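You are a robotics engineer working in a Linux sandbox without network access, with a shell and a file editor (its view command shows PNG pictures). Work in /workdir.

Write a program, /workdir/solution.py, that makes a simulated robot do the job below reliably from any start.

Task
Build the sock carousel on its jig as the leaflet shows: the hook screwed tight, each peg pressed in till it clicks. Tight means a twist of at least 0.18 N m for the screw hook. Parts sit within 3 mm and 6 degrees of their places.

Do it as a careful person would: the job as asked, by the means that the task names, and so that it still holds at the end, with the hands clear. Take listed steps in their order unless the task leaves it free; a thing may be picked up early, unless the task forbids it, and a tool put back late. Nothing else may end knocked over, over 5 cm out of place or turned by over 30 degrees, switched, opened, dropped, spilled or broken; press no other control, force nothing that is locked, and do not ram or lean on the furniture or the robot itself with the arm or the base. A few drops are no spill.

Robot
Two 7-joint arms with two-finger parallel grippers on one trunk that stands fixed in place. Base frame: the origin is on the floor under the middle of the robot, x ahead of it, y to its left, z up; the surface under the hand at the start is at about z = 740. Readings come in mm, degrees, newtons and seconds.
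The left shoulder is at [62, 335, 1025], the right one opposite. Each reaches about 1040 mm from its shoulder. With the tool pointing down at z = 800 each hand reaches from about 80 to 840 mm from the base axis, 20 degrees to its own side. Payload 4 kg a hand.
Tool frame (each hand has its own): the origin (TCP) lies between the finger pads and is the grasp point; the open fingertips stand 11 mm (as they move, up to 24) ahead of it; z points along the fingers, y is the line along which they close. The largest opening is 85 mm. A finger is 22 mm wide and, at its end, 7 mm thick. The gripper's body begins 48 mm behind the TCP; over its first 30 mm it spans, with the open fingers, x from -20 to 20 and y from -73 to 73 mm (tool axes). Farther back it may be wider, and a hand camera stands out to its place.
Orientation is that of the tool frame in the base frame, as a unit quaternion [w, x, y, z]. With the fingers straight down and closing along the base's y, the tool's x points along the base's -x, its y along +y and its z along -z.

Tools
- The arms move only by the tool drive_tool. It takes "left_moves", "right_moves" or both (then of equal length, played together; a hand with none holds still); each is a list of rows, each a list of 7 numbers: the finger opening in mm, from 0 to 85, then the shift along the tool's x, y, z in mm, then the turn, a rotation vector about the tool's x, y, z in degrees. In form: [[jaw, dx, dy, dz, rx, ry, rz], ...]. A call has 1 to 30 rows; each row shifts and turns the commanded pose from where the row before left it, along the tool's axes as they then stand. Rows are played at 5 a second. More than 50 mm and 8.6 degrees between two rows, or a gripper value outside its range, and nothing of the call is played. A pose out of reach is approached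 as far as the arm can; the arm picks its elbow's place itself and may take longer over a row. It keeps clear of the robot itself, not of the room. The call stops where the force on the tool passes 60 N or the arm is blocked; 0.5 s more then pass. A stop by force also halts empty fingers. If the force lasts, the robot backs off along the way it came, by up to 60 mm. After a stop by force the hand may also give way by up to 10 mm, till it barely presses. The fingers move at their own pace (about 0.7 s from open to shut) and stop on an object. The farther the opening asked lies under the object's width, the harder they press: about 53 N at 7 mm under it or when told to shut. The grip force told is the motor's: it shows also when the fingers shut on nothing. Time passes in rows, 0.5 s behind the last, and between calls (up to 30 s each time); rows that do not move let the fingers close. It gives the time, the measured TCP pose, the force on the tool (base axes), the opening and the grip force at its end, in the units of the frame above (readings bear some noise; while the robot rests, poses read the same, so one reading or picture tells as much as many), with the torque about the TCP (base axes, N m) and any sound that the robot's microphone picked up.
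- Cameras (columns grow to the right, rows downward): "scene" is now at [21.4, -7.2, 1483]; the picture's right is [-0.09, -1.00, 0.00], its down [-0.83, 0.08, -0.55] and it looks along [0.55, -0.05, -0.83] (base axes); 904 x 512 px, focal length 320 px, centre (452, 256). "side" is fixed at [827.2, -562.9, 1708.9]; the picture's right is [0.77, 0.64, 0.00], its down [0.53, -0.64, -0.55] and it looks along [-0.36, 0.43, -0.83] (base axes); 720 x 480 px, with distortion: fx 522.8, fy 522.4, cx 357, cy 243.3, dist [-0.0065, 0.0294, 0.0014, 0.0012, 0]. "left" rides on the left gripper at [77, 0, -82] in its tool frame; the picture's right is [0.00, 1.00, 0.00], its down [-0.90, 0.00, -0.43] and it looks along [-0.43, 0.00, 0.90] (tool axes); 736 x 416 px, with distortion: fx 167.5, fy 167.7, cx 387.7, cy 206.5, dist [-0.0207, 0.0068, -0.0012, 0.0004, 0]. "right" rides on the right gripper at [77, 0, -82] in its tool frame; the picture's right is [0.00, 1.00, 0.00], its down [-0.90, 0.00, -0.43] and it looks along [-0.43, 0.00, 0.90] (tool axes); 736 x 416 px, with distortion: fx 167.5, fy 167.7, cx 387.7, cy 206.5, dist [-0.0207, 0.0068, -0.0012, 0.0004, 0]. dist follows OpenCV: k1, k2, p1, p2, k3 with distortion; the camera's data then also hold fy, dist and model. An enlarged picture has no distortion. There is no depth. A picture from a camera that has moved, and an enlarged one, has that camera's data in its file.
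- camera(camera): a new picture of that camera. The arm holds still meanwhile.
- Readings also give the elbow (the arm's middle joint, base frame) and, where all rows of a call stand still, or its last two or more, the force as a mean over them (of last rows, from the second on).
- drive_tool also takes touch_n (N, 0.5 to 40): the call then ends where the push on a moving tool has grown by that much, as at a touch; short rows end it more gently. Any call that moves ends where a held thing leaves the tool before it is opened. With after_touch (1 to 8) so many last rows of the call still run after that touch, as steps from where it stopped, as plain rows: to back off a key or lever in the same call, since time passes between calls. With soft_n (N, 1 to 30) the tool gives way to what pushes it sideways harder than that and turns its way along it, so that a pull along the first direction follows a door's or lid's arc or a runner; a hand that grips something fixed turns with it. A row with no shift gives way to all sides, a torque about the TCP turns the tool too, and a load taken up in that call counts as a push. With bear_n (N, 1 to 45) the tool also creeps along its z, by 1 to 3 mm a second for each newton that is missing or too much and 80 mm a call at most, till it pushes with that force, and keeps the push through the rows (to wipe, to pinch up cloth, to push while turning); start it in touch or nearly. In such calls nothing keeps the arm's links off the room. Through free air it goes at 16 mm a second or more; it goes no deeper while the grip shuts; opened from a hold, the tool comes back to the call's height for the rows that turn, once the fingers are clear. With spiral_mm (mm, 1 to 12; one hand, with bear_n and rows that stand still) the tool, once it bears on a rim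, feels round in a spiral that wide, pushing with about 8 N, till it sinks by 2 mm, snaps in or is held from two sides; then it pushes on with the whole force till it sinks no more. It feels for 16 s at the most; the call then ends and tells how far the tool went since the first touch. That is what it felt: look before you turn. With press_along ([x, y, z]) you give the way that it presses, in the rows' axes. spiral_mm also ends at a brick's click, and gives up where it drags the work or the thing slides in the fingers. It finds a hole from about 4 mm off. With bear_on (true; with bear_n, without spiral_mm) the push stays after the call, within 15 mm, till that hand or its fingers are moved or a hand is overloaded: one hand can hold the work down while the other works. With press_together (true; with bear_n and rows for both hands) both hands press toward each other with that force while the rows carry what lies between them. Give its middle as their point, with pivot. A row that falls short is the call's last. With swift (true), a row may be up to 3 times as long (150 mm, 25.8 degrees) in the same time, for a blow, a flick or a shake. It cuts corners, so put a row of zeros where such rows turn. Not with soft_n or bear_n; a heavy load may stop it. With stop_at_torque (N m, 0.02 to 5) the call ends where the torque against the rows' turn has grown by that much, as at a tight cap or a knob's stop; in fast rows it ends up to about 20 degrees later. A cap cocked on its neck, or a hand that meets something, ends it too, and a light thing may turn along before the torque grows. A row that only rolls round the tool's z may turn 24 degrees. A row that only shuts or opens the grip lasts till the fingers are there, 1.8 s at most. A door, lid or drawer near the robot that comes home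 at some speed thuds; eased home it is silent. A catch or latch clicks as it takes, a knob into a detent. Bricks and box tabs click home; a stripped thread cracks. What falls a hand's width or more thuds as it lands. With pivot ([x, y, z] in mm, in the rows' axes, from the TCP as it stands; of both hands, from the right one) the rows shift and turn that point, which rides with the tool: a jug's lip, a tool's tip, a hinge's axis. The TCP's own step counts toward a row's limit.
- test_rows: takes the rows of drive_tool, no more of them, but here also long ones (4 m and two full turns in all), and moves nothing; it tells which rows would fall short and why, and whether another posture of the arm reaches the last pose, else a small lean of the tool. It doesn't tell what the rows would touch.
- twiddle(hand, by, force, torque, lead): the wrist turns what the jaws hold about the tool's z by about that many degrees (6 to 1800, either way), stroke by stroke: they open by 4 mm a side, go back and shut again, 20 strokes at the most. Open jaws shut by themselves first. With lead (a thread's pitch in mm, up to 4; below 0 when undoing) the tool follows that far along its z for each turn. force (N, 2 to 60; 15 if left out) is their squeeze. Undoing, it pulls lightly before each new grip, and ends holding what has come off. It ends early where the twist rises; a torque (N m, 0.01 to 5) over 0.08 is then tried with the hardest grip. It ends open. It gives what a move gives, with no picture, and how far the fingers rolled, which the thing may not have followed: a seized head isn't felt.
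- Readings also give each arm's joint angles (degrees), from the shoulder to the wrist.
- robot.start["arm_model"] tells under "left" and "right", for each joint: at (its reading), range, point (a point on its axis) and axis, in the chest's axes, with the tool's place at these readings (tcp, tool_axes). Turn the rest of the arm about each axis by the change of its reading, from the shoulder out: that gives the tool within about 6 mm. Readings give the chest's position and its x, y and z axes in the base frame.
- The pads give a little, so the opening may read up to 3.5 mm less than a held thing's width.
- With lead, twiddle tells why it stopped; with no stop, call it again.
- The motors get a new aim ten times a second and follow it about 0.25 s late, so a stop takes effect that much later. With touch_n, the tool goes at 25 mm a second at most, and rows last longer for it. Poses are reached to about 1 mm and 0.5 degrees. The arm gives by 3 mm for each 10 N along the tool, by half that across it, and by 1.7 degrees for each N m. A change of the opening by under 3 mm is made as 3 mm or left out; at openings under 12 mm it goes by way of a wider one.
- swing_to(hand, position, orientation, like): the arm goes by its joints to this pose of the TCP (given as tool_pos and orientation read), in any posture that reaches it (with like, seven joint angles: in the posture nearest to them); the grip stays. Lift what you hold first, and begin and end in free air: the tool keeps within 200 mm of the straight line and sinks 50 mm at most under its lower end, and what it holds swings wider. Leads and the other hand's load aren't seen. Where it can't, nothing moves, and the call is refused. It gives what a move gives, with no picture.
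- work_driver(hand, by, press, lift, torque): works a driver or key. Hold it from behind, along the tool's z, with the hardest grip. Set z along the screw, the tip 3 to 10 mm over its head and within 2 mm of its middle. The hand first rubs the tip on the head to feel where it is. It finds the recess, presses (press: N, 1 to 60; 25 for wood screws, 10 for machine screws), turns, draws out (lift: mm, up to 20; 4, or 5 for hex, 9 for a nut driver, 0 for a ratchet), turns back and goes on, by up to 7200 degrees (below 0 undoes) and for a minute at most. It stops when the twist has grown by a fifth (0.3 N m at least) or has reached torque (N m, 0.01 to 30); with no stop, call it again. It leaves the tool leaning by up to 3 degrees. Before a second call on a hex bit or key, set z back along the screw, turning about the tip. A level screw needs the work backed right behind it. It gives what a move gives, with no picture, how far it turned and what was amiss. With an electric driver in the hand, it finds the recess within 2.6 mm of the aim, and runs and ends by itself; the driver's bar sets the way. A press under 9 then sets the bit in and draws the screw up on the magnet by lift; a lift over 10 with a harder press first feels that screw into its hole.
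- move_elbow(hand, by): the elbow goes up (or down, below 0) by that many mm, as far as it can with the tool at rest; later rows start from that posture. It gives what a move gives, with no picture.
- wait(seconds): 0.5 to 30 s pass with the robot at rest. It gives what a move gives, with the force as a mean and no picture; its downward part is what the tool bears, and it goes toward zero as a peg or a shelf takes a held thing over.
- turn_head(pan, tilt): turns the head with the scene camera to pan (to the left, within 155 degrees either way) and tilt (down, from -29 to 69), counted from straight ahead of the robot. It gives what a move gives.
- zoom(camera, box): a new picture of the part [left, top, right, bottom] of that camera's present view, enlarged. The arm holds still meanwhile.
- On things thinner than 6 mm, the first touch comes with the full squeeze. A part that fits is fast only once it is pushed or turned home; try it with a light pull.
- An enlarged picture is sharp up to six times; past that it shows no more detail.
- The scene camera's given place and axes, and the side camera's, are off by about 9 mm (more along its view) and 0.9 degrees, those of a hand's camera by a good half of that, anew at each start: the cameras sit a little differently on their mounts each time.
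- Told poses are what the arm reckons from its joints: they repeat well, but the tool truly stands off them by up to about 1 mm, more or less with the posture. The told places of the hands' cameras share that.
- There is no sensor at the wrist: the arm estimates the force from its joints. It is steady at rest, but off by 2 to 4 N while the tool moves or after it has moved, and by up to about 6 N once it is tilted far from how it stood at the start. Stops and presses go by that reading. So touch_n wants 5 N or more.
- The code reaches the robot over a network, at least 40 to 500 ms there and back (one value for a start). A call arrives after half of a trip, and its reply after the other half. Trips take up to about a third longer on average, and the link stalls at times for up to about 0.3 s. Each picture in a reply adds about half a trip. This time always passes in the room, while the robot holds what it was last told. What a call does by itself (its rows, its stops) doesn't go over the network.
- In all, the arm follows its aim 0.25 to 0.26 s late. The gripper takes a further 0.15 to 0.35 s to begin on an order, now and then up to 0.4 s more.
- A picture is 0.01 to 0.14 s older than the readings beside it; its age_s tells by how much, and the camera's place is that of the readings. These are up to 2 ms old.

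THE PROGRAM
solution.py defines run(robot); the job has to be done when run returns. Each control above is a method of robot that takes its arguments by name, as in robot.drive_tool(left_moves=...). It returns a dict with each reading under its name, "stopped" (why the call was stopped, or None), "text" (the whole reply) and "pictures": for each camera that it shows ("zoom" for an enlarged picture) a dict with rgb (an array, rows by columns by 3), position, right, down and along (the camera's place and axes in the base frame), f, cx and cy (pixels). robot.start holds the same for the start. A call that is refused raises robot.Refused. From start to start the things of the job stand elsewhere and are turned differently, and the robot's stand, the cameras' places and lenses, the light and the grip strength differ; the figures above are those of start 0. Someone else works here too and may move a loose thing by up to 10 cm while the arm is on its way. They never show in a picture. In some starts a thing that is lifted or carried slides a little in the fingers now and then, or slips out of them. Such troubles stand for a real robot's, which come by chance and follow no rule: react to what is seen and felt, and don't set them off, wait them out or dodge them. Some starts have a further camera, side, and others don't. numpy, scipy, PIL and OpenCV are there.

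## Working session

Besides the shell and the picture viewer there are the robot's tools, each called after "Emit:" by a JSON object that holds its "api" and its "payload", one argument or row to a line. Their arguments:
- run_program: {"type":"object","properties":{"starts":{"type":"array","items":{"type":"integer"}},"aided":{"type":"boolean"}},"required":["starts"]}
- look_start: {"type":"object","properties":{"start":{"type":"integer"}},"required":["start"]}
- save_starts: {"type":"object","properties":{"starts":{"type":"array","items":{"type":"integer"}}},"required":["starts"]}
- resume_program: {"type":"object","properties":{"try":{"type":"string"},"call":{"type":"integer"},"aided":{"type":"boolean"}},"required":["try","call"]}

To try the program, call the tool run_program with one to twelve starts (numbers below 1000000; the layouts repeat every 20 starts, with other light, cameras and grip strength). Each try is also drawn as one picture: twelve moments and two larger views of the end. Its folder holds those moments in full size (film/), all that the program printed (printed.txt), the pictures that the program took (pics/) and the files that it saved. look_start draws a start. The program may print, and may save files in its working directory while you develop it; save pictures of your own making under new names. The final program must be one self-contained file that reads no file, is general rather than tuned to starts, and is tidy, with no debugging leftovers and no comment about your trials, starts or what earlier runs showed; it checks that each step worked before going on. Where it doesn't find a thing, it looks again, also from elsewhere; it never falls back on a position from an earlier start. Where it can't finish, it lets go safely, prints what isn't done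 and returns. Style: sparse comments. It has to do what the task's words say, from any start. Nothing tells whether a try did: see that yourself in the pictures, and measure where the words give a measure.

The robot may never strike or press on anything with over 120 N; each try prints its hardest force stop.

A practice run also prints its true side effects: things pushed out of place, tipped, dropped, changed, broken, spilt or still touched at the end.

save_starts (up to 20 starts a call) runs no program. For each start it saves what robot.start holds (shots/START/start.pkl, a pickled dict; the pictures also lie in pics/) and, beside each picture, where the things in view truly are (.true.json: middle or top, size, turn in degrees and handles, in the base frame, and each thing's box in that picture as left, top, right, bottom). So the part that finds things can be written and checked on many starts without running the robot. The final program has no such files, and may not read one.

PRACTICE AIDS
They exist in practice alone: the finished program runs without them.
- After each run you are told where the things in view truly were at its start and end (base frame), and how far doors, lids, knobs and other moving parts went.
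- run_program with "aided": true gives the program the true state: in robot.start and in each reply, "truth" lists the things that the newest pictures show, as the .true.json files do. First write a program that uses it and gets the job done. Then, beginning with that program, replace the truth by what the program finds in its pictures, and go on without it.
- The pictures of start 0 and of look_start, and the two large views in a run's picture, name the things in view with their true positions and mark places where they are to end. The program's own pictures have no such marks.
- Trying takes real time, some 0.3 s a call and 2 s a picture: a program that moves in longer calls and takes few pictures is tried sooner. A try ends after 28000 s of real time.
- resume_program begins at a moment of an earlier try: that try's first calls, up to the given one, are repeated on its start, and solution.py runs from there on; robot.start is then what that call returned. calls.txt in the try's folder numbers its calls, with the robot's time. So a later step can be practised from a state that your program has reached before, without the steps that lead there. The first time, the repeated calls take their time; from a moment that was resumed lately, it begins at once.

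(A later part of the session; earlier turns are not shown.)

```bash
cd /workdir && cat src/c_kinds.py src/d_view.py
```

```text
# ---------------------------------------------------------------- kinds of parts and their seats

class Lie:
    """A usual way for a part to lie on the table.

    `height` is that of its upper side, `yaws` are the turns that give outlines of their own, and
    `twins` the further turns that only its marks tell apart.
    """

    def __init__(self, shape, pose, height, yaws=range(0, 360, 10), twins=(0,)):
        self.shape, self.pose = shape.moved(pose), pose
        self.height, self.yaws, self.twins = height, yaws, twins


class Grip:
    """The tool's pose in the part's frame."""

    def __init__(self, pose, width, cost=0.0):
        self.pose, self.width, self.cost = pose, width, cost


def pinches(tips, width, yaws=(0, 180), leans=(0, 9, -9, 17, -17, 25, -25), cost=0.0, lie=np.eye(4)):
    """Grips from above with the fingertips at `tips`, leaning about the line along which they close."""
    return [Grip(inv(lie) @ shift(*tips) @ shift(z=11 * abs(np.sin(np.radians(lean)))) @ turn(z=yaw) @ turn(y=lean)
                 @ downward(0, 0, finger_reach(width)), width, cost) for yaw in yaws for lean in leans]


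def diameters(z, width, cost=0.0):
    return [((0, 0, z), turn(z=a)[:3, 0], width, cost) for a in range(0, 180, 15)]


class Kind:
    """A kind of part.

    `handles` are (point, closing line, width, cost) for gripping it however it lies. It fits its seat
    at the `turns`, enters it `entry` higher up, and is in once it stands less than `slack` too high.
    """

    def __init__(self, name, shape, colour, lies, grips, handles, turns, entry, slack):
        self.name, self.shape, self.colour = name, shape, colour
        self.lies, self.grips, self.handles = lies, grips, handles
        self.turns, self.entry, self.slack = turns, entry, slack


def hub_kind():
    lies = [Lie(HUB, np.eye(4), 16, (0,), (0, 22, 45, 67))]
    grips = pinches((0, 0, 3), 58, range(45, 360, 90))
    grips += pinches((0, 0, 3), 58, [a for a in range(0, 360, 15) if a % 90 != 45], cost=0.5)
    return Kind("hub", HUB, "white", lies, grips, diameters(6, 58) + diameters(38, 8, 1), range(0, 360, 90), 8, 4)


def arm_kind():
    lies = [Lie(ARM, np.eye(4), 12, range(0, 180, 4), (0, 180)),
            Lie(ARM, shift(z=12) @ turn(x=180), 12, (), (0, 180))]
    grips = [grip for x, cost in ((-8, 0), (7, 0.3), (-26, 0.6)) for grip in pinches((x, 0, 2.5), 20, cost=cost)]
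    handles = [((x, 0, 6), line, width, abs(x) / 40) for x in (-55, -26, 0, 30, 60)
               for line, width in (((0, 1, 0), 20), ((0, 0, 1), 12))]
    return Kind("arm", ARM, "teal", lies, grips, handles, (0,), 12, 3.5)


def cover_kind():
    lies = [Lie(COVER, np.eye(4), 10, (0,))]
    handles = diameters(5, 58) + [(apply(turn(z=a), (20, 0, 5)), (0, 0, 1), 10, 1) for a in range(0, 360, 45)]
    return Kind("cover", COVER, "white", lies, pinches((0, 0, 2), 58, range(0, 360, 10)), handles,
                range(0, 360, 40), 24, 4)


def hook_kind():
    lies = [Lie(HOOK, shift(-35, 0, 14.4) @ turn(y=96) @ turn(z=roll), 12) for roll in (73, -73)]
    grips = list(RING_GRIPS)
    for lie in lies:
        grips += pinches((-26, 0, 3.5), 28, lie=lie.pose)
    for roll in range(3, 360, 10):
        grips += pinches((9.6, 0, 4.5), 19, (90, 270), (0,), 1.0, turn(y=90) @ turn(z=roll))
    handles = diameters(9, 28) + [((0, 0, 9.6), (0, 0, 1), 19, 2), ((0, 0, 76), (0, 1, 0), 7, 2)]
    return Kind("hook", HOOK, "teal", lies, grips, handles, range(0, 360, 20), 14, 3)


def peg_kind(colour):
    handles = [((0, 0, -17), (1, 0, 0), 19, 0), ((0, 0, -24), (0, 1, 0), 9, 0.5),
               ((0, 0, 7), (0, 1, 0), 14, 1), ((0, 0, 7), (1, 0, 0), 28, 1)]
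    return Kind(colour + " peg", PEG, colour, [], pinches((0, 0, 3), 14), handles, (0, 180), 61, 12)


RING_GRIPS = pinches((0, 0, 41), 7, leans=(0,))
THUMBS = [grip for yaw in range(0, 360, 90) for lean in (0, 9, -9, 17, -17)
          for grip in pinches((-6 * np.sign(lean), 0, 14.9), 0, (0,), (lean,), yaw % 180 / 300, turn(z=yaw))]
KINDS = {"hub": hub_kind(), "arm": arm_kind(), "cover": cover_kind(), "hook": hook_kind(),
         "red": peg_kind("red"), "yellow": peg_kind("yellow")}


class Part:
    """A part that isn't built in. It has a `lie` on the table, stands in a hole, or is `stray`."""

    def __init__(self, kind, pose, lie=None, stray=False):
        self.kind, self.pose, self.lie, self.stray = kind, pose, lie, stray

    @property
    def middle(self):
        return apply(self.pose, self.kind.shape.cloud.mean(0))

    def grips(self):
        grips = list(self.kind.grips)
        if tilt(self.pose) < 6 or (self.lie and self.lie.yaws):
            return grips
        up = self.pose[2, :3]
        for point, line, width, cost in self.kind.handles:
            if abs(up @ line) < 0.55:
                across = unit(np.cross(line, up))
                frame = shift(*point)
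                frame[:3, :3] = np.c_[across, line, np.cross(across, line)]
                grips += [grip for grip in pinches((0, 0, -3.5), width, cost=cost, lie=inv(frame))
                          if self.kind.shape.clearance(apply(grip.pose, gripper_cloud(width + 8)[0])).min() > 0]
        return grips


class Seat:
    """A place in the carousel, in the jig's frame, and the seat whose part carries it."""

    def __init__(self, kind, place, base=None):
        self.kind, self.place, self.base = KINDS[kind], place, base
        self.filled = self.done = False
        self.forced = False     # pushed with full force before, with no click: it had clicked already

    def fill(self, filled):
        """A peg isn't done before it has clicked."""
        self.filled, self.done = bool(filled), bool(filled) and self.kind.shape is not PEG


def carousel():
    hub = Seat("hub", shift(z=69.8))
    arms = [Seat("arm", turn(z=90 * k) @ shift(86.1, 0, 82.4), hub) for k in range(4)]
    cover = Seat("cover", shift(z=94.6), hub)
    pegs = [Seat(colour, arm.place @ shift(x, 0, 12), arm) for colour, x in SLOTS.items() for arm in arms]
    return [hub, *arms, cover, Seat("hook", shift(z=104.6), cover), *pegs]


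# ---------------------------------------------------------------- pictures

class View:
    """An enlarged picture from a hand's camera; `mask` holds what stands in the way."""

    def __init__(self, picture, hand):
        self.rgb, self.f, self.hand = picture["rgb"], picture["f"], hand
        self.centre = np.array([picture["cx"], picture["cy"]]) - 0.5
        self.size = np.array(self.rgb.shape[1::-1])
        self.tone = cv2.GaussianBlur(self.rgb.astype(np.float32), (0, 0), 0.9)
        axes = np.c_[picture["right"], picture["down"], picture["along"]]
        self.told = shift(*picture["position"] - axes @ hand.offset)
        self.told[:3, :3] = Rotation.from_matrix(axes).as_matrix()
        self.tool = self.told @ inv(CAMERA)
        self.mask = Shape()

    @property
    def pose(self):
        return self.told @ self.hand.mount

    @property
    def eye(self):
        return self.pose[:3, 3]

    def behind(self, shape):
        """The same picture, with the shape in the way as well."""
        view = copy(self)
        view.mask = Shape().add(self.mask).add(shape, edges=False)
        return view

    def keyed(self, colour):
        """The same picture; for a peg's colour, with all else blacked out."""
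        view = copy(self)
        if colour in SLOTS:
            view.tone = self.tone * np.maximum(ramp(view.tints[colour], 0.1, 0.5), view.glare)[..., None]
            vars(view).pop("contrast", None)
        return view

    def project(self, points):
        q = (points - self.eye) @ self.pose[:3, :3]
        return self.centre + self.f * q[..., :2] / np.maximum(q[..., 2:], 1.0)

    def inside(self, pixels, border=3):
        return ((pixels > border) & (pixels < self.size - 1 - border)).all(-1)

    def sample(self, image, pixels):
        flat = pixels.reshape(len(pixels), -1, 2).astype(np.float32)
        parts = [cv2.remap(image, flat[k:k + 20000], None, cv2.INTER_LINEAR, borderMode=cv2.BORDER_REPLICATE)
                 for k in range(0, len(flat), 20000)]
        return np.concatenate(parts).reshape(pixels.shape[:-1] + image.shape[2:])

    def shows(self, shape, T, points):
        world = apply(T, points)
        hidden = shape.hides(apply(inv(T), self.eye), points) | self.mask.hides(self.eye, world, 0.3)
        return self.inside(self.project(world)) & ~hidden

    def visible(self, shape, T):
        """Edge points of the shape at T that can be seen, in the shape's own frame."""
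        eye = apply(inv(T), self.eye)
        points, tangents = shape.edges(eye)
        keep = self.shows(shape, T, points) & (np.abs((unit(points - eye) * tangents).sum(1)) < 0.97)
        return points[keep], tangents[keep]

    def mismarks(self, shape, T):
        """How far each mark that faces the camera has the wrong colour."""
        points = shape.marks[:, :3]
        facing = shape.clearance(points + 10 * unit(apply(inv(T), self.eye) - points)) > 3
        marks = shape.marks[facing & self.shows(shape, T, points)]
        u, v = np.round(self.project(apply(T, marks[:, :3]))).astype(int).T
        return np.abs(self.tints["teal"][v, u] - marks[:, 3])

    def normals(self, points, tangents):
        pixels = self.project(points)
        t = unit(self.project(points + 0.2 * tangents) - pixels)
        return pixels, np.stack([-t[..., 1], t[..., 0]], -1)

    def find_edges(self, points, tangents, reach):
        """Looks across each edge, `reach` mm either way, for the picture's nearest strong edge."""
        pixels, normals = self.normals(points, tangents)
        scale = self.f / ((points - self.eye) @ self.pose[:3, 2])
        span = np.maximum(reach * scale, 2.0)[:, None]
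        n = int(min(span.max(), 70)) + 2
        steps = np.arange(-n, n + 1.0)
        across = pixels[:, None] + steps[:, None] * normals[:, None]
        along = np.stack([normals[:, 1], -normals[:, 0]], -1)[:, None]
        tone = sum(self.sample(self.tone, across + k * along) for k in (-1.5, 0, 1.5)) / 3
        slope = np.linalg.norm(tone[:, 2:] - tone[:, :-2], axis=2) / 2 / (tone.mean((1, 2))[:, None] + 25)
        mid, steps = slope[:, 1:-1], steps[2:-2]
        peak = (mid >= slope[:, :-2]) & (mid > slope[:, 2:]) & (np.abs(steps) <= span)
        worth = peak * np.minimum(mid, 0.12) * np.exp(-(steps / span) ** 2)
        best, row = worth.argmax(1), np.arange(len(points))
        a, b, c = slope[row, best], slope[row, best + 1], slope[row, best + 2]
        offset = steps[best] + np.clip((a - c) / np.minimum(2 * (a - 2 * b + c), -1e-9), -1, 1)
        weight = np.clip((b - 0.012) / 0.04, 0, 1) * (worth[row, best] > 0)
        return pixels + offset[:, None] * normals, normals / scale[:, None], weight

    def region(self, shape, T):
        """Rows and columns of pixels that show the shape at T."""
        rows, columns = np.nonzero(shape.outline(lambda points: self.project(apply(T, points)), self.size))
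        some = np.linspace(0, len(rows) - 1, min(len(rows), 4999)).astype(int)
        rows, columns = rows[some], columns[some]
        rays = unit(np.c_[np.c_[columns, rows] - self.centre, np.full(len(some), self.f)]) @ self.pose[:3, :3].T
        own = shape.depth(apply(inv(T), self.eye), rays @ T[:3, :3], 0.2)
        seen = own < self.mask.depth(self.eye, rays)
        return rows[seen], columns[seen]

    def explained(self, shape, T):
        """How much of the picture's edges within its outline the shape accounts for, and of how much."""
        own = self.region(shape, T)
        points, tangents = self.visible(shape, T)
        drawn = np.ones(self.size[::-1], np.uint8)
        for along in np.linspace(-0.8, 0.8, 7):
            u, v = np.round(self.project(apply(T, points + along * tangents))).astype(int).T
            drawn[np.clip(v, 0, self.size[1] - 1), np.clip(u, 0, self.size[0] - 1)] = 0
        scale = self.f / np.linalg.norm(T[:3, 3] - self.eye)
        near = cv2.distanceTransform(drawn, cv2.DIST_L2, 3) < 1.6 + 0.7 * scale
        strength = self.contrast[own]
        return np.array([(strength * near[own]).sum(), strength.sum()])

    @cached_property
    def contrast(self):
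        slope = np.linalg.norm(np.dstack(np.gradient(self.tone, axis=(0, 1))), axis=2)
        slope /= cv2.blur(self.tone.mean(2), (9, 9)) + 25
        return ramp(slope - cv2.GaussianBlur(slope, (0, 0), 3), 0.015, 0.06)

    @cached_property
    def glare(self):
        """How far each pixel is overexposed, so that its colour tells nothing."""
        return ramp(self.tone.max(2), 235, 250) * ramp(self.tone.min(2), 130, 180)

    @cached_property
    def tints(self):
        """How much each pixel is of each of the kit's colours, from 0 to 1."""
        dark, gain = 85.0, 85 / self.hand.grey
        tone = self.tone * gain + 2
        light = tone.mean(2)
        dull = (np.ptp(tone, axis=2) < 0.22 * light) & (light > 30) & (light < 150)
        if dull.mean() > 0.15:
            dark, gain = np.median(light[dull]), gain / np.median(tone[dull] / light[dull, None], axis=0)
        tone = np.minimum(self.tone * gain, 255 * gain.min()) + 2       # highlights stay white
        r, g, b = np.moveaxis(tone / (light[..., None] + 8), 2, 0)
        grey = 1 - ramp(np.abs(r - b), 0.14, 0.26)
        return {"teal": ramp(np.minimum(g, b) - r, 0.05, 0.13),
                "white": grey * ramp(np.log(light / dark), 0.1, 0.75),
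                "wood": np.maximum(ramp(r - b, 0.05, 0.2) * ramp(light / dark, 1.0, 1.4), self.glare),
                "red": ramp((r - g) - 1.3 * (g - b), 0.08, 0.2) * ramp(r - g, 0.15, 0.3),
                "yellow": ramp((g - b) - 1.3 * (r - g), 0.1, 0.22) * ramp(g - b, 0.25, 0.4)}


def table_colour(view):
    """How the bare table looks: the commonest colour where it stands."""
    points = lattice((420, -600, TABLE), (800, 600, TABLE + 1), 10).reshape(-1, 3)
    pixels = view.project(points)
    tones = view.sample(view.tone, pixels[view.inside(pixels) & ~view.mask.hides(view.eye, points)])
    for _ in range(2):
        misses = np.abs(tones - np.median(tones, axis=0)).sum(1)
        tones = tones[misses <= np.median(misses)]
    return np.median(tones, axis=0)


def colour_share(views, shape, T, colour):
    pixels = [(view, view.region(shape, T)) for view in views]
    tints = np.concatenate([view.tints[colour][own] for view, own in pixels])
    weights = np.maximum(tints, np.concatenate([1 - 0.8 * view.glare[own] for view, own in pixels]))
    return tints.sum() / weights.sum() if len(tints) > 20 else 0.0


def coloured(views, kind, T):
    if kind.colour == "white":      # in shadow it looks like the table
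        return colour_share(views, kind.shape, T, "teal") < 0.25
    return colour_share(views, kind.shape, T, kind.colour) > 0.35


def solve(stage, spread, reaches):
    """Fits parameters so that model edges meet picture edges.

    stage(v) sets the cameras and returns (view, shape, pose) triples; `spread` is how far each
    parameter may be expected to be from zero. Returns v and the share of edges that were met.
    """
    spread = np.asarray(spread, float)
    v = np.zeros(len(spread))
    share = 0.0
    for reach in reaches:
        pairs = []
        for view, shape, T in stage(v):
            points, tangents = view.visible(shape, T)
            if len(points):
                pairs.append((points, *view.find_edges(apply(T, points), tangents @ T[:3, :3].T, reach)))
            else:
                pairs.append((points, np.zeros((0, 2)), np.zeros((0, 2)), np.zeros(0)))
        weight = np.concatenate([pair[3] for pair in pairs])
        if len(weight) < 12:
            return v, 0.0

        def misses(u):
            return np.concatenate([((view.project(apply(T, points)) - pixels) * normals).sum(1)
                                   for (view, _, T), (points, pixels, normals, _) in zip(stage(u), pairs)])

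        miss = misses(v)
        slopes = np.stack([(misses(v + 0.01 * e) - miss) / 0.01 for e in np.eye(len(v))], 1)
        step, left = np.zeros(len(v)), miss
        for soft in (reach, reach / 2, reach / 4, reach / 4):
            w = weight / (1 + (left / soft) ** 2) ** 2 / max(reach / 2, 0.5) ** 2
            step = -np.linalg.solve(slopes.T @ (slopes * w[:, None]) + np.diag(spread ** -2),
                                    slopes.T @ (w * miss) + v / spread ** 2)
            left = miss + slopes @ step
        v = v + step
        share = np.mean((weight > 0.15) & (np.abs(left) < max(reach / 2, 0.4)))
    stage(v)
    return v, share


SURE = 0.45     # the score from which a match is believed
FLAT = (20, 20, 0, 0, 0, 20)
COARSE = (8, 6, 4, 3, 2, 2)
FINE = (4, 3, 2, 1.5, 1, 0.7, 0.5)


def fit(views, shape, T, spread=FLAT, reaches=FINE):
    """Refines the pose T; `spread` is the freedom along and about the shape's own axes."""
    spread = np.asarray(spread, float)
    free = np.eye(6)[spread > 0]
    v, share = solve(lambda u: [(view, shape, T @ nudge(u @ free)) for view in views], spread[spread > 0], reaches)
    return T @ nudge(v @ free), share


def match(views, shape, T, spread=FLAT, reaches=FINE):
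    """A fit with a score, up to 1, that also counts wrong marks and edges which the shape leaves unexplained."""
    T, share = fit(views, shape, T, spread, reaches)
    explained, of = sum(view.explained(shape, T) for view in views)
    if len(shape.marks):
        wrong = np.concatenate([view.mismarks(shape, T) for view in views])
        share *= 1 - 0.6 * wrong.sum() / max(len(wrong), 6)
    return share * np.sqrt(min(explained / (of * shape.detail + 1e-6), 1)), T


def best_near(attempt, T, distance):
    """What attempt(T) gives, with a score first; where that is poor, the best of attempts from all round T."""
    found = attempt(T)
    if found[0] > 0.6:
        return found
    others = [attempt(shift(*apply(turn(z=a), (distance, 0, 0))) @ T) for a in range(0, 360, 60)]
    return max([found] + [other for other in others if other[0] > found[0] + 0.1], key=lambda entry: entry[0])


def best_lie(views, lies, ground, reaches):
    """The score, the lie and the ground pose that suit the pictures best near `ground`."""
    tried = [(*match(views, lie.shape, ground @ turn(z=twin), FLAT, reaches), lie)
             for lie in lies for twin in lie.twins]
    score, ground, lie = max(tried, key=lambda entry: entry[0])
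    return score, lie, ground
```

```bash
cd /workdir && cat src/e_hand.py src/f_find.py
```

```text
# ---------------------------------------------------------------- the hands

WRIST, UPPER_ARM, FOREARM = 310.0, 421.0, 314.0
NEAR, FAR = 275.0, 722.0
PARKED = [-30, 15, -10, 95, 2, 71, -10]
MISSES = 2      # after so many failures to put a part in, it is set down and taken anew


class Mishap(Exception):
    """A step went wrong, perhaps at a spot; a new look and another attempt may mend it."""

    def __init__(self, text, spot=None):
        super().__init__(text)
        self.spot = spot


class Blocked(Mishap):
    """A hand can't get somewhere, but nothing has changed."""


def clicks_in(reply):
    return str(reply.get("heard")).count("snap")


class Hand:
    def __init__(self, robot, side):
        self.robot, self.side = robot, side
        self.sign = 1 if side == "left" else -1
        self.shoulder = np.array([62.0, 335.0 * self.sign, 1025.0])
        self.lens = robot.start["pictures"][side]
        self.reply = robot.start
        self.aim = self.pose
        self.jaw = 85.0
        self.mount = np.eye(4)      # how the camera truly sits
        self.bias = np.eye(4)       # from the pose that the camera gives to the one that is read
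        self.jig = None             # the jig as this hand sees it
        self.part = self.hold = None
        self.clicks = 0
        self.misses = 0             # how often the held part failed to go in
        self.failed = []            # tool poses at which something went wrong
        off = apply(inv(self.pose @ CAMERA), self.lens["position"])
        self.offset = off - np.clip(off, -1.5, 1.5)     # of the camera's told place from the usual one
        self.grey = table_colour(View(self.lens, self).behind(gripper_shape(self.gap, False).moved(self.pose)))

    def read(self, name):
        return self.reply[f"{self.side}_{name}"]

    @property
    def pose(self):
        w, x, y, z = self.read("orientation")
        T = shift(*self.read("tool_pos"))
        T[:3, :3] = Rotation.from_quat([x, y, z, w]).as_matrix()
        return T

    @property
    def gap(self):
        return round(self.read("finger_gap"))

    @property
    def force(self):
        return np.array(self.read("force"))

    def posture(self, T):
        """The wrist's distance from the shoulder, its bend and its roll, with the elbow up."""
        x, y, z = T[:3, :3].T
        way = T[:3, 3] - WRIST * z - self.shoulder
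        reach, (c, s) = np.linalg.norm(way), way[:2] / np.hypot(*way[:2])
        pitch = np.arcsin(way[2] / reach) - np.arccos(np.clip(
            (reach ** 2 + FOREARM ** 2 - UPPER_ARM ** 2) / (2 * reach * FOREARM), -1, 1))
        bend = np.arccos(np.clip(z @ [c * np.cos(pitch), s * np.cos(pitch), np.sin(pitch)], -1, 1))
        ahead = np.array([c, s, -0.6])
        return reach, np.degrees(bend), np.degrees(np.arctan2(ahead @ y, ahead @ x))

    def strain(self, T):
        reach, bend, roll = self.posture(T)
        if not (NEAR < reach < FAR and bend < 112 and abs(roll) < 168):
            return np.inf
        return (2 * ramp(reach, 670, FAR) ** 2 + 2 * ramp(-reach, -350, -NEAR) + ramp(bend, 95, 112)
                + ramp(abs(roll), 110, 168))

    def doubt(self, T):
        return 2.5 * sum(distance < 25 and angle < 12 for distance, angle in (apart(T, U) for U in self.failed))

    def within_reach(self, T):
        way = T[:3, 3] - WRIST * T[:3, 2] - self.shoulder
        reach = np.linalg.norm(way)
        if reach > FAR:
            return shift(*way[:2] * (np.sqrt(FAR ** 2 - way[2] ** 2) / np.hypot(*way[:2]) - 1)) @ T
        return shift(*way * max(NEAR / reach - 1, 0)) @ T

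    def rows(self, poses, step=48.0, spin=8.4):
        """Rows through the poses and the aim after each; rounding is carried into the next row."""
        rows, aims, last = [], [self.aim], self.aim
        for goal in poses:
            way, swing = goal[:3, 3] - last[:3, 3], rotvec(inv(last) @ goal)
            n = int(max(1, np.ceil(np.linalg.norm(way) / step), np.ceil(np.linalg.norm(swing) / spin)))
            for part in np.arange(1, n + 1) / n:
                move = inv(aims[-1]) @ shift(*way * part) @ last @ turn(*swing * part)
                row = np.r_[move[:3, 3].round(1), rotvec(move).round(2)]
                rows.append([self.jaw, *row.tolist()])
                aims.append(aims[-1] @ nudge(row))
            last = goal
        return rows, aims

    def can(self, poses):
        rows, _ = self.rows(poses[::-(len(poses) // 28 + 1)][::-1], 1000, 170)
        return "would fall short" not in self.robot.test_rows(**{f"{self.side}_moves": rows})["text"]

    def drive(self, rows, **options):
        self.reply = self.robot.drive_tool(**{f"{self.side}_moves": rows}, **options)
        self.clicks += clicks_in(self.reply)
        return self.reply

    def swing(self, T, joints):
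        x, y, z, w = Rotation.from_matrix(T[:3, :3]).as_quat().tolist()
        self.reply = self.robot.swing_to(hand=self.side, position=T[:3, 3].tolist(), orientation=[w, x, y, z],
                                         like=joints)
        self.aim = self.pose

    def go(self, *poses, step=48.0, spin=8.4, **options):
        """Moves through the poses; False where it was stopped or fell short."""
        rows, aims = self.rows(poses, step, spin)
        for part in np.array_split(np.arange(len(rows)), -(-len(rows) // 30)):
            reply = self.drive([rows[k] for k in part], **options)
            first, self.aim = aims[part[0]], aims[part[-1] + 1]
            if reply["stopped"] or "out of reach" in reply["text"]:
                if "row's line" in str(reply["stopped"]) and len(poses) == 1:
                    way = unit(self.aim[:3, 3] - first[:3, 3])
                    self.aim = shift(*way * (way @ (self.pose - self.aim)[:3, 3])) @ self.aim
                else:
                    self.aim = self.pose
                self.check_hold()
                return False
        self.check_hold()
        return True

    def rise(self, height, step=15.0):
        return self.go(shift(z=height) @ self.aim, step=step)

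    def settle(self, T):
        """Comes to the pose more closely than a single move does."""
        self.go(T @ inv(self.pose) @ self.aim, step=4)
        for gain in (0.5, 1, 1, 1):
            miss = (T - self.pose)[:2, 3]
            if np.hypot(*miss) < 0.35:
                break
            aim = shift(*gain * miss) @ self.aim
            self.go(shift(0, 3, 4) @ aim, shift(z=2) @ aim, aim, step=1.7)

    def pause(self):
        self.drive([[self.jaw, 0, 0, 0, 0, 0, 0]] * 2)

    def grip(self, jaw):
        self.jaw = float(jaw)
        self.drive([[self.jaw, 0, 0, 0, 0, 0, 0]])

    def check_hold(self):
        if self.part and (self.gap < self.hold.width - 4 or "left the tool" in str(self.reply["stopped"])):
            name = self.part.kind.name
            self.grip(0)
            self.hold.width, self.misses = self.gap, MISSES
            if self.gap < 3:
                self.part = None
            raise Mishap(f"the {name} has slipped in or out of the {self.side} hand")

    def release(self, jaw):
        self.part = None
        self.grip(jaw)

    @property
    def load(self):
        """The held part in the tool's frame."""
        return self.part.kind.shape.moved(inv(self.hold.pose)) if self.part else Shape()

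    def look(self, points, border=8.0):
        """An enlarged picture that takes in the points, with a border in mm."""
        size = np.array(self.lens["rgb"].shape[1::-1])
        q = apply(inv(self.pose @ CAMERA @ self.mount), points)
        scale = self.lens["f"] / np.maximum(q[:, 2:], 20)
        pixels = scale * q[:, :2] + [self.lens["cx"], self.lens["cy"]]
        low, high = (pixels - scale * border).min(0), (pixels + scale * border).max(0)
        return self.zoom((low + high) / 2, ((high - low) / size).max())

    def zoom(self, middle, share):
        size = np.array(self.lens["rgb"].shape[1::-1])
        half = size / 2 * np.clip(share, 1 / 6, 0.9)
        middle = np.clip(middle, half, size - half)
        box = np.round(np.r_[middle - half, middle + half]).astype(int).tolist()
        view = View(self.robot.zoom(camera=self.side, box=box)["pictures"]["zoom"], self)
        view.mask.add(gripper_shape(self.gap, False), view.tool).add(self.load, view.tool, False)
        self.bias = inv(view.tool) @ self.pose
        return view


# ---------------------------------------------------------------- finding things

CELL = 2.5
GROUND = np.stack(np.meshgrid(np.arange(80, 980, CELL), np.arange(-720, 720, CELL)), -1)


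def footprint(shape, T, half):
    return shape.outline(lambda points: apply(T, points)[:, :2] / CELL + half, (2 * half + 1,) * 2)


def grown(mask, mm):
    return cv2.dilate(mask, cv2.getStructuringElement(cv2.MORPH_ELLIPSE, (2 * int(mm / CELL) + 1,) * 2))


class Survey:
    """Pictures of the table from above, merged into ground plans."""

    def __init__(self, views):
        self.views = views
        self.known = Shape()

    def plan(self, colour, height):
        points = np.dstack([GROUND, np.full(GROUND.shape[:2], TABLE + height)])
        total, weight = np.zeros(GROUND.shape[:2], np.float32), 1e-6
        for view in self.views:
            pixels = view.project(points)
            free = 1 - Shape().add(view.mask).add(self.known).outline(view.project, view.size)
            steep = unit(view.eye - points)[..., 2] ** 12
            w = view.sample(cv2.erode(free, None).astype(np.float32), pixels) * view.inside(pixels) * steep
            total += w * view.sample(view.tints[colour].astype(np.float32), pixels)
            weight = weight + w
        return (total / weight).astype(np.float32)

    def search(self, colour, height, shape, yaws, count=1, rim=None):
        """The best places on the table for the shape, with their scores."""
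        plan = self.plan(colour, height)
        half = int((np.linalg.norm(shape.cloud[:, :2], axis=1).max() + 30) / CELL)
        best, turned = np.full(plan.shape, -1.0), np.zeros(plan.shape)
        for yaw in yaws:
            own = footprint(shape, turn(z=yaw), half)
            band = footprint(rim, turn(z=yaw), half) if rim else grown(own, 13) - grown(own, 3)
            score = cv2.filter2D(plan, -1, own / own.sum() - band / band.sum(), borderType=cv2.BORDER_CONSTANT)
            turned[score > best] = yaw
            best = np.maximum(best, score)
        found = []
        for _ in range(count):
            cell = np.unravel_index(best.argmax(), best.shape)
            T = shift(*GROUND[cell], TABLE) @ turn(z=turned[cell])
            found.append((best[cell], T))
            taken = shape.outline(lambda p: (apply(T, p)[:, :2] - GROUND[0, 0]) / CELL, best.shape[::-1])
            best[(grown(taken, 15) > 0) | (np.linalg.norm(GROUND - GROUND[cell], axis=2) < 20)] = -1
        return found

    def showing(self, shape, T, count=1):
        """The pictures that show the shape at T best."""
        points = apply(T, shape.cloud)

        def worth(view):
            seen = view.inside(view.project(points)) & ~view.mask.hides(view.eye, points)
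            seen &= ~self.known.hides(view.eye, points, -3)
            return seen.mean() ** 2 * view.f / np.linalg.norm(view.eye - T[:3, 3]) ** 2
        return sorted(self.views, key=worth, reverse=True)[:count]

    def refine(self, shape, T, spread=FLAT, count=1):
        return fit(self.showing(shape, T, count), shape, T, spread, COARSE)

    def confirmed(self, shape, guesses, spread=FLAT):
        """The pose, of (score, pose) guesses, that colours and edges bear out best, or None."""
        tried = [(score, *self.refine(shape, T, spread)) for score, T in guesses if score > 0.2]
        score, T, share = max(tried, key=lambda entry: entry[0] + entry[2], default=(0, None, 0))
        return T if share > 0.3 and score + share > 0.9 else None

    def jig(self):
        guesses = self.search("wood", 12, board_shape(), range(-45, 45, 3), 3)
        return self.confirmed(JIG, [(score, T @ turn(z=45)) for score, T in guesses], (20, 20, 5, 0, 0, 10))

    def rest(self):
        return self.confirmed(REST, self.search("wood", 70, REST, range(0, 180, 4), 4))

    def leaflet(self):
        foot, front = Shape(), Shape()
        foot.block(2, 22, -210, 210, 0, 1)
        front.block(-22, -2, -210, 210, 0, 1)
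        (score, T), = self.search("white", 0, foot, range(-50, 51, 2), rim=front)
        return self.refine(LEAFLET, T, count=3)[0] if score > 0.25 else None

    def pegs(self, rest):
        """The pegs that stand in the rest."""
        found = []
        for hole in HOLES:
            views = self.showing(HEAD, rest @ hole, 2)
            share, colour = max((colour_share([view], HEAD, rest @ hole, colour), colour)
                                for colour in SLOTS for view in views)
            if share > 0.35:
                found.append(Part(KINDS[colour], rest @ hole))
        return found

    def lying(self, wanted):
        """Parts that lie on the table, as many of each kind as `wanted` lists at the most."""
        guesses = []
        for kind in dict.fromkeys(wanted):
            for lie in (lie for lie in kind.lies if lie.yaws):
                for score, ground in self.search(kind.colour, lie.height, lie.shape, lie.yaws, 6):
                    if score > 0.42:
                        edges, _, ground = best_lie(self.showing(lie.shape, ground), [lie], ground, COARSE)
                        guesses.append((score + edges, Part(kind, ground @ lie.pose, lie)))
        found, wanted = [], list(wanted)
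        for score, part in sorted(guesses, key=lambda guess: -guess[0]):
            if score > 0.85 and part.kind in wanted and not any(overlap(part, other) for other in found):
                wanted.remove(part.kind)
                found.append(part)
        return found


def overlap(a, b):
    points = apply(inv(b.pose) @ a.pose, a.kind.shape.cloud)
    return np.mean(b.kind.shape.clearance(points) < 5) > 0.3


def carve(views, colour, points, alike):
    """Which points may, and which seem to, lie in something of this colour other than the things `alike`."""
    seen, agree, fresh = np.zeros((3, len(points)))
    for view in views:
        pixels = view.project(points)
        clear = view.inside(pixels) & ~view.mask.hides(view.eye, points, 1.0)
        tinted = clear & (view.sample(view.tints[colour].astype(np.float32), pixels) > 0.35)
        known = cv2.dilate(alike.outline(view.project, view.size), None, iterations=3)
        seen += clear
        agree += tinted
        fresh += tinted & (view.sample(known, pixels) == 0)
    may = agree >= 0.8 * seen
    return may, may & (fresh >= 2)


def lattice(low, high, step):
    return np.stack(np.meshgrid(*[np.arange(a, b, step) for a, b in zip(low, high)], indexing="ij"), -1)


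def lumps(grid, solid):
    """The connected sets of solid points, the largest first."""
    labels, count = ndimage.label(solid.reshape(grid.shape[:3]), np.ones((3, 3, 3)))
    sizes = np.bincount(labels.ravel(), minlength=count + 1)[1:]
    return [grid[labels == k + 1] for k in np.argsort(-sizes)[:8] if sizes[k] >= 5]


def traces(views, colour, alike):
    """Spots, on the table or up on something, where an unknown thing of this colour seems to be."""
    grid = lattice((*GROUND[0, 0], TABLE + 4), (*GROUND[-1, -1], TABLE + 150), 7)
    return [lump.mean(0) for lump in lumps(grid, carve(views, colour, grid.reshape(-1, 3), alike)[1])]


def likely_poses(shape, grid, may, lump, count):
    """Poses in which the shape covers the lump and keeps to where it may be, found by random climbs."""
    rng, step = np.random.default_rng(0), grid[0, 0, 1, 2] - grid[0, 0, 0, 2]
    middle = shape.cloud.mean(0)
    own = lattice(shape.cloud.min(0) - 30, shape.cloud.max(0) + 30, 2)
    gaps = np.maximum(shape.clearance(own.reshape(-1, 3)), 0).reshape(own.shape[:3])
    body, lump = rng.choice(own[gaps == 0], 120) - middle, rng.choice(lump, 120)
    outside = ndimage.distance_transform_edt(~may.reshape(grid.shape[:3])) * step

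    def read(field, cells):
        return ndimage.map_coordinates(field, np.moveaxis(cells, -1, 0), order=1, mode="nearest").mean(1)

    def cost(turns, places):
        R = turns.as_matrix()
        world = body @ R.transpose(0, 2, 1) + places[:, None]
        inner = (lump - places[:, None]) @ R + middle
        return (read(outside, (world - grid[0, 0, 0]) / step) + np.maximum(TABLE - world[..., 2], 0).mean(1)
                + 0.5 * read(gaps, (inner - own[0, 0, 0]) / 2))

    turns, places = Rotation.from_quat(rng.normal(size=(200, 4))), np.tile(lump.mean(0), (200, 1))
    costs = cost(turns, places)
    for size in np.geomspace(1, 0.05, 250):
        tried = (Rotation.from_rotvec(rng.normal(0, 0.5 * size, (200, 3))) * turns,
                 places + rng.normal(0, 7 * size, (200, 3)))
        new = cost(*tried)
        better = (new < costs)[:, None]
        turns = Rotation.from_quat(np.where(better, tried[0].as_quat(), turns.as_quat()))
        places, costs = np.where(better, tried[1], places), np.minimum(new, costs)
    poses = []
    for k in np.argsort(costs):
        T = shift(*places[k]) @ turn(*turns[int(k)].as_rotvec(degrees=True)) @ shift(*-middle)
        if len(poses) < count and all(apart(T, U)[0] > 8 or apart(T, U)[1] > 18 for U in poses):
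            poses.append(T)
    return poses


def stray_pose(views, kind, spot, alike):
    """The score and the pose of a part that lies in any way near the spot."""
    grid = lattice((*spot[:2] - 100, TABLE + 1.5), (*spot[:2] + 100, TABLE + 200), 3)
    may, seems = carve(views, kind.colour, grid.reshape(-1, 3), alike)
    found = lumps(grid, seems)
    if not found:
        return 0.0, None
    lump = max(found, key=lambda points: len(points) ** 0.5 / (25 + np.linalg.norm(points.mean(0) - spot)))
    free = (6, 6, 6, 12, 12, 12)
    rough = [match(views[::2], kind.shape, T, free, COARSE) for T in likely_poses(kind.shape, grid, may, lump, 24)]
    rough.sort(key=lambda entry: -entry[0])
    middle = shift(*(kind.shape.cloud.min(0) + kind.shape.cloud.max(0)) / 2)
    twins = [rough[0][1] @ middle @ turn(*half) @ inv(middle) for half in 180 * np.eye(3)]
    return max((match(views, kind.shape, T, free) for T in [T for _, T in rough[:4]] + twins),
               key=lambda entry: entry[0])
```

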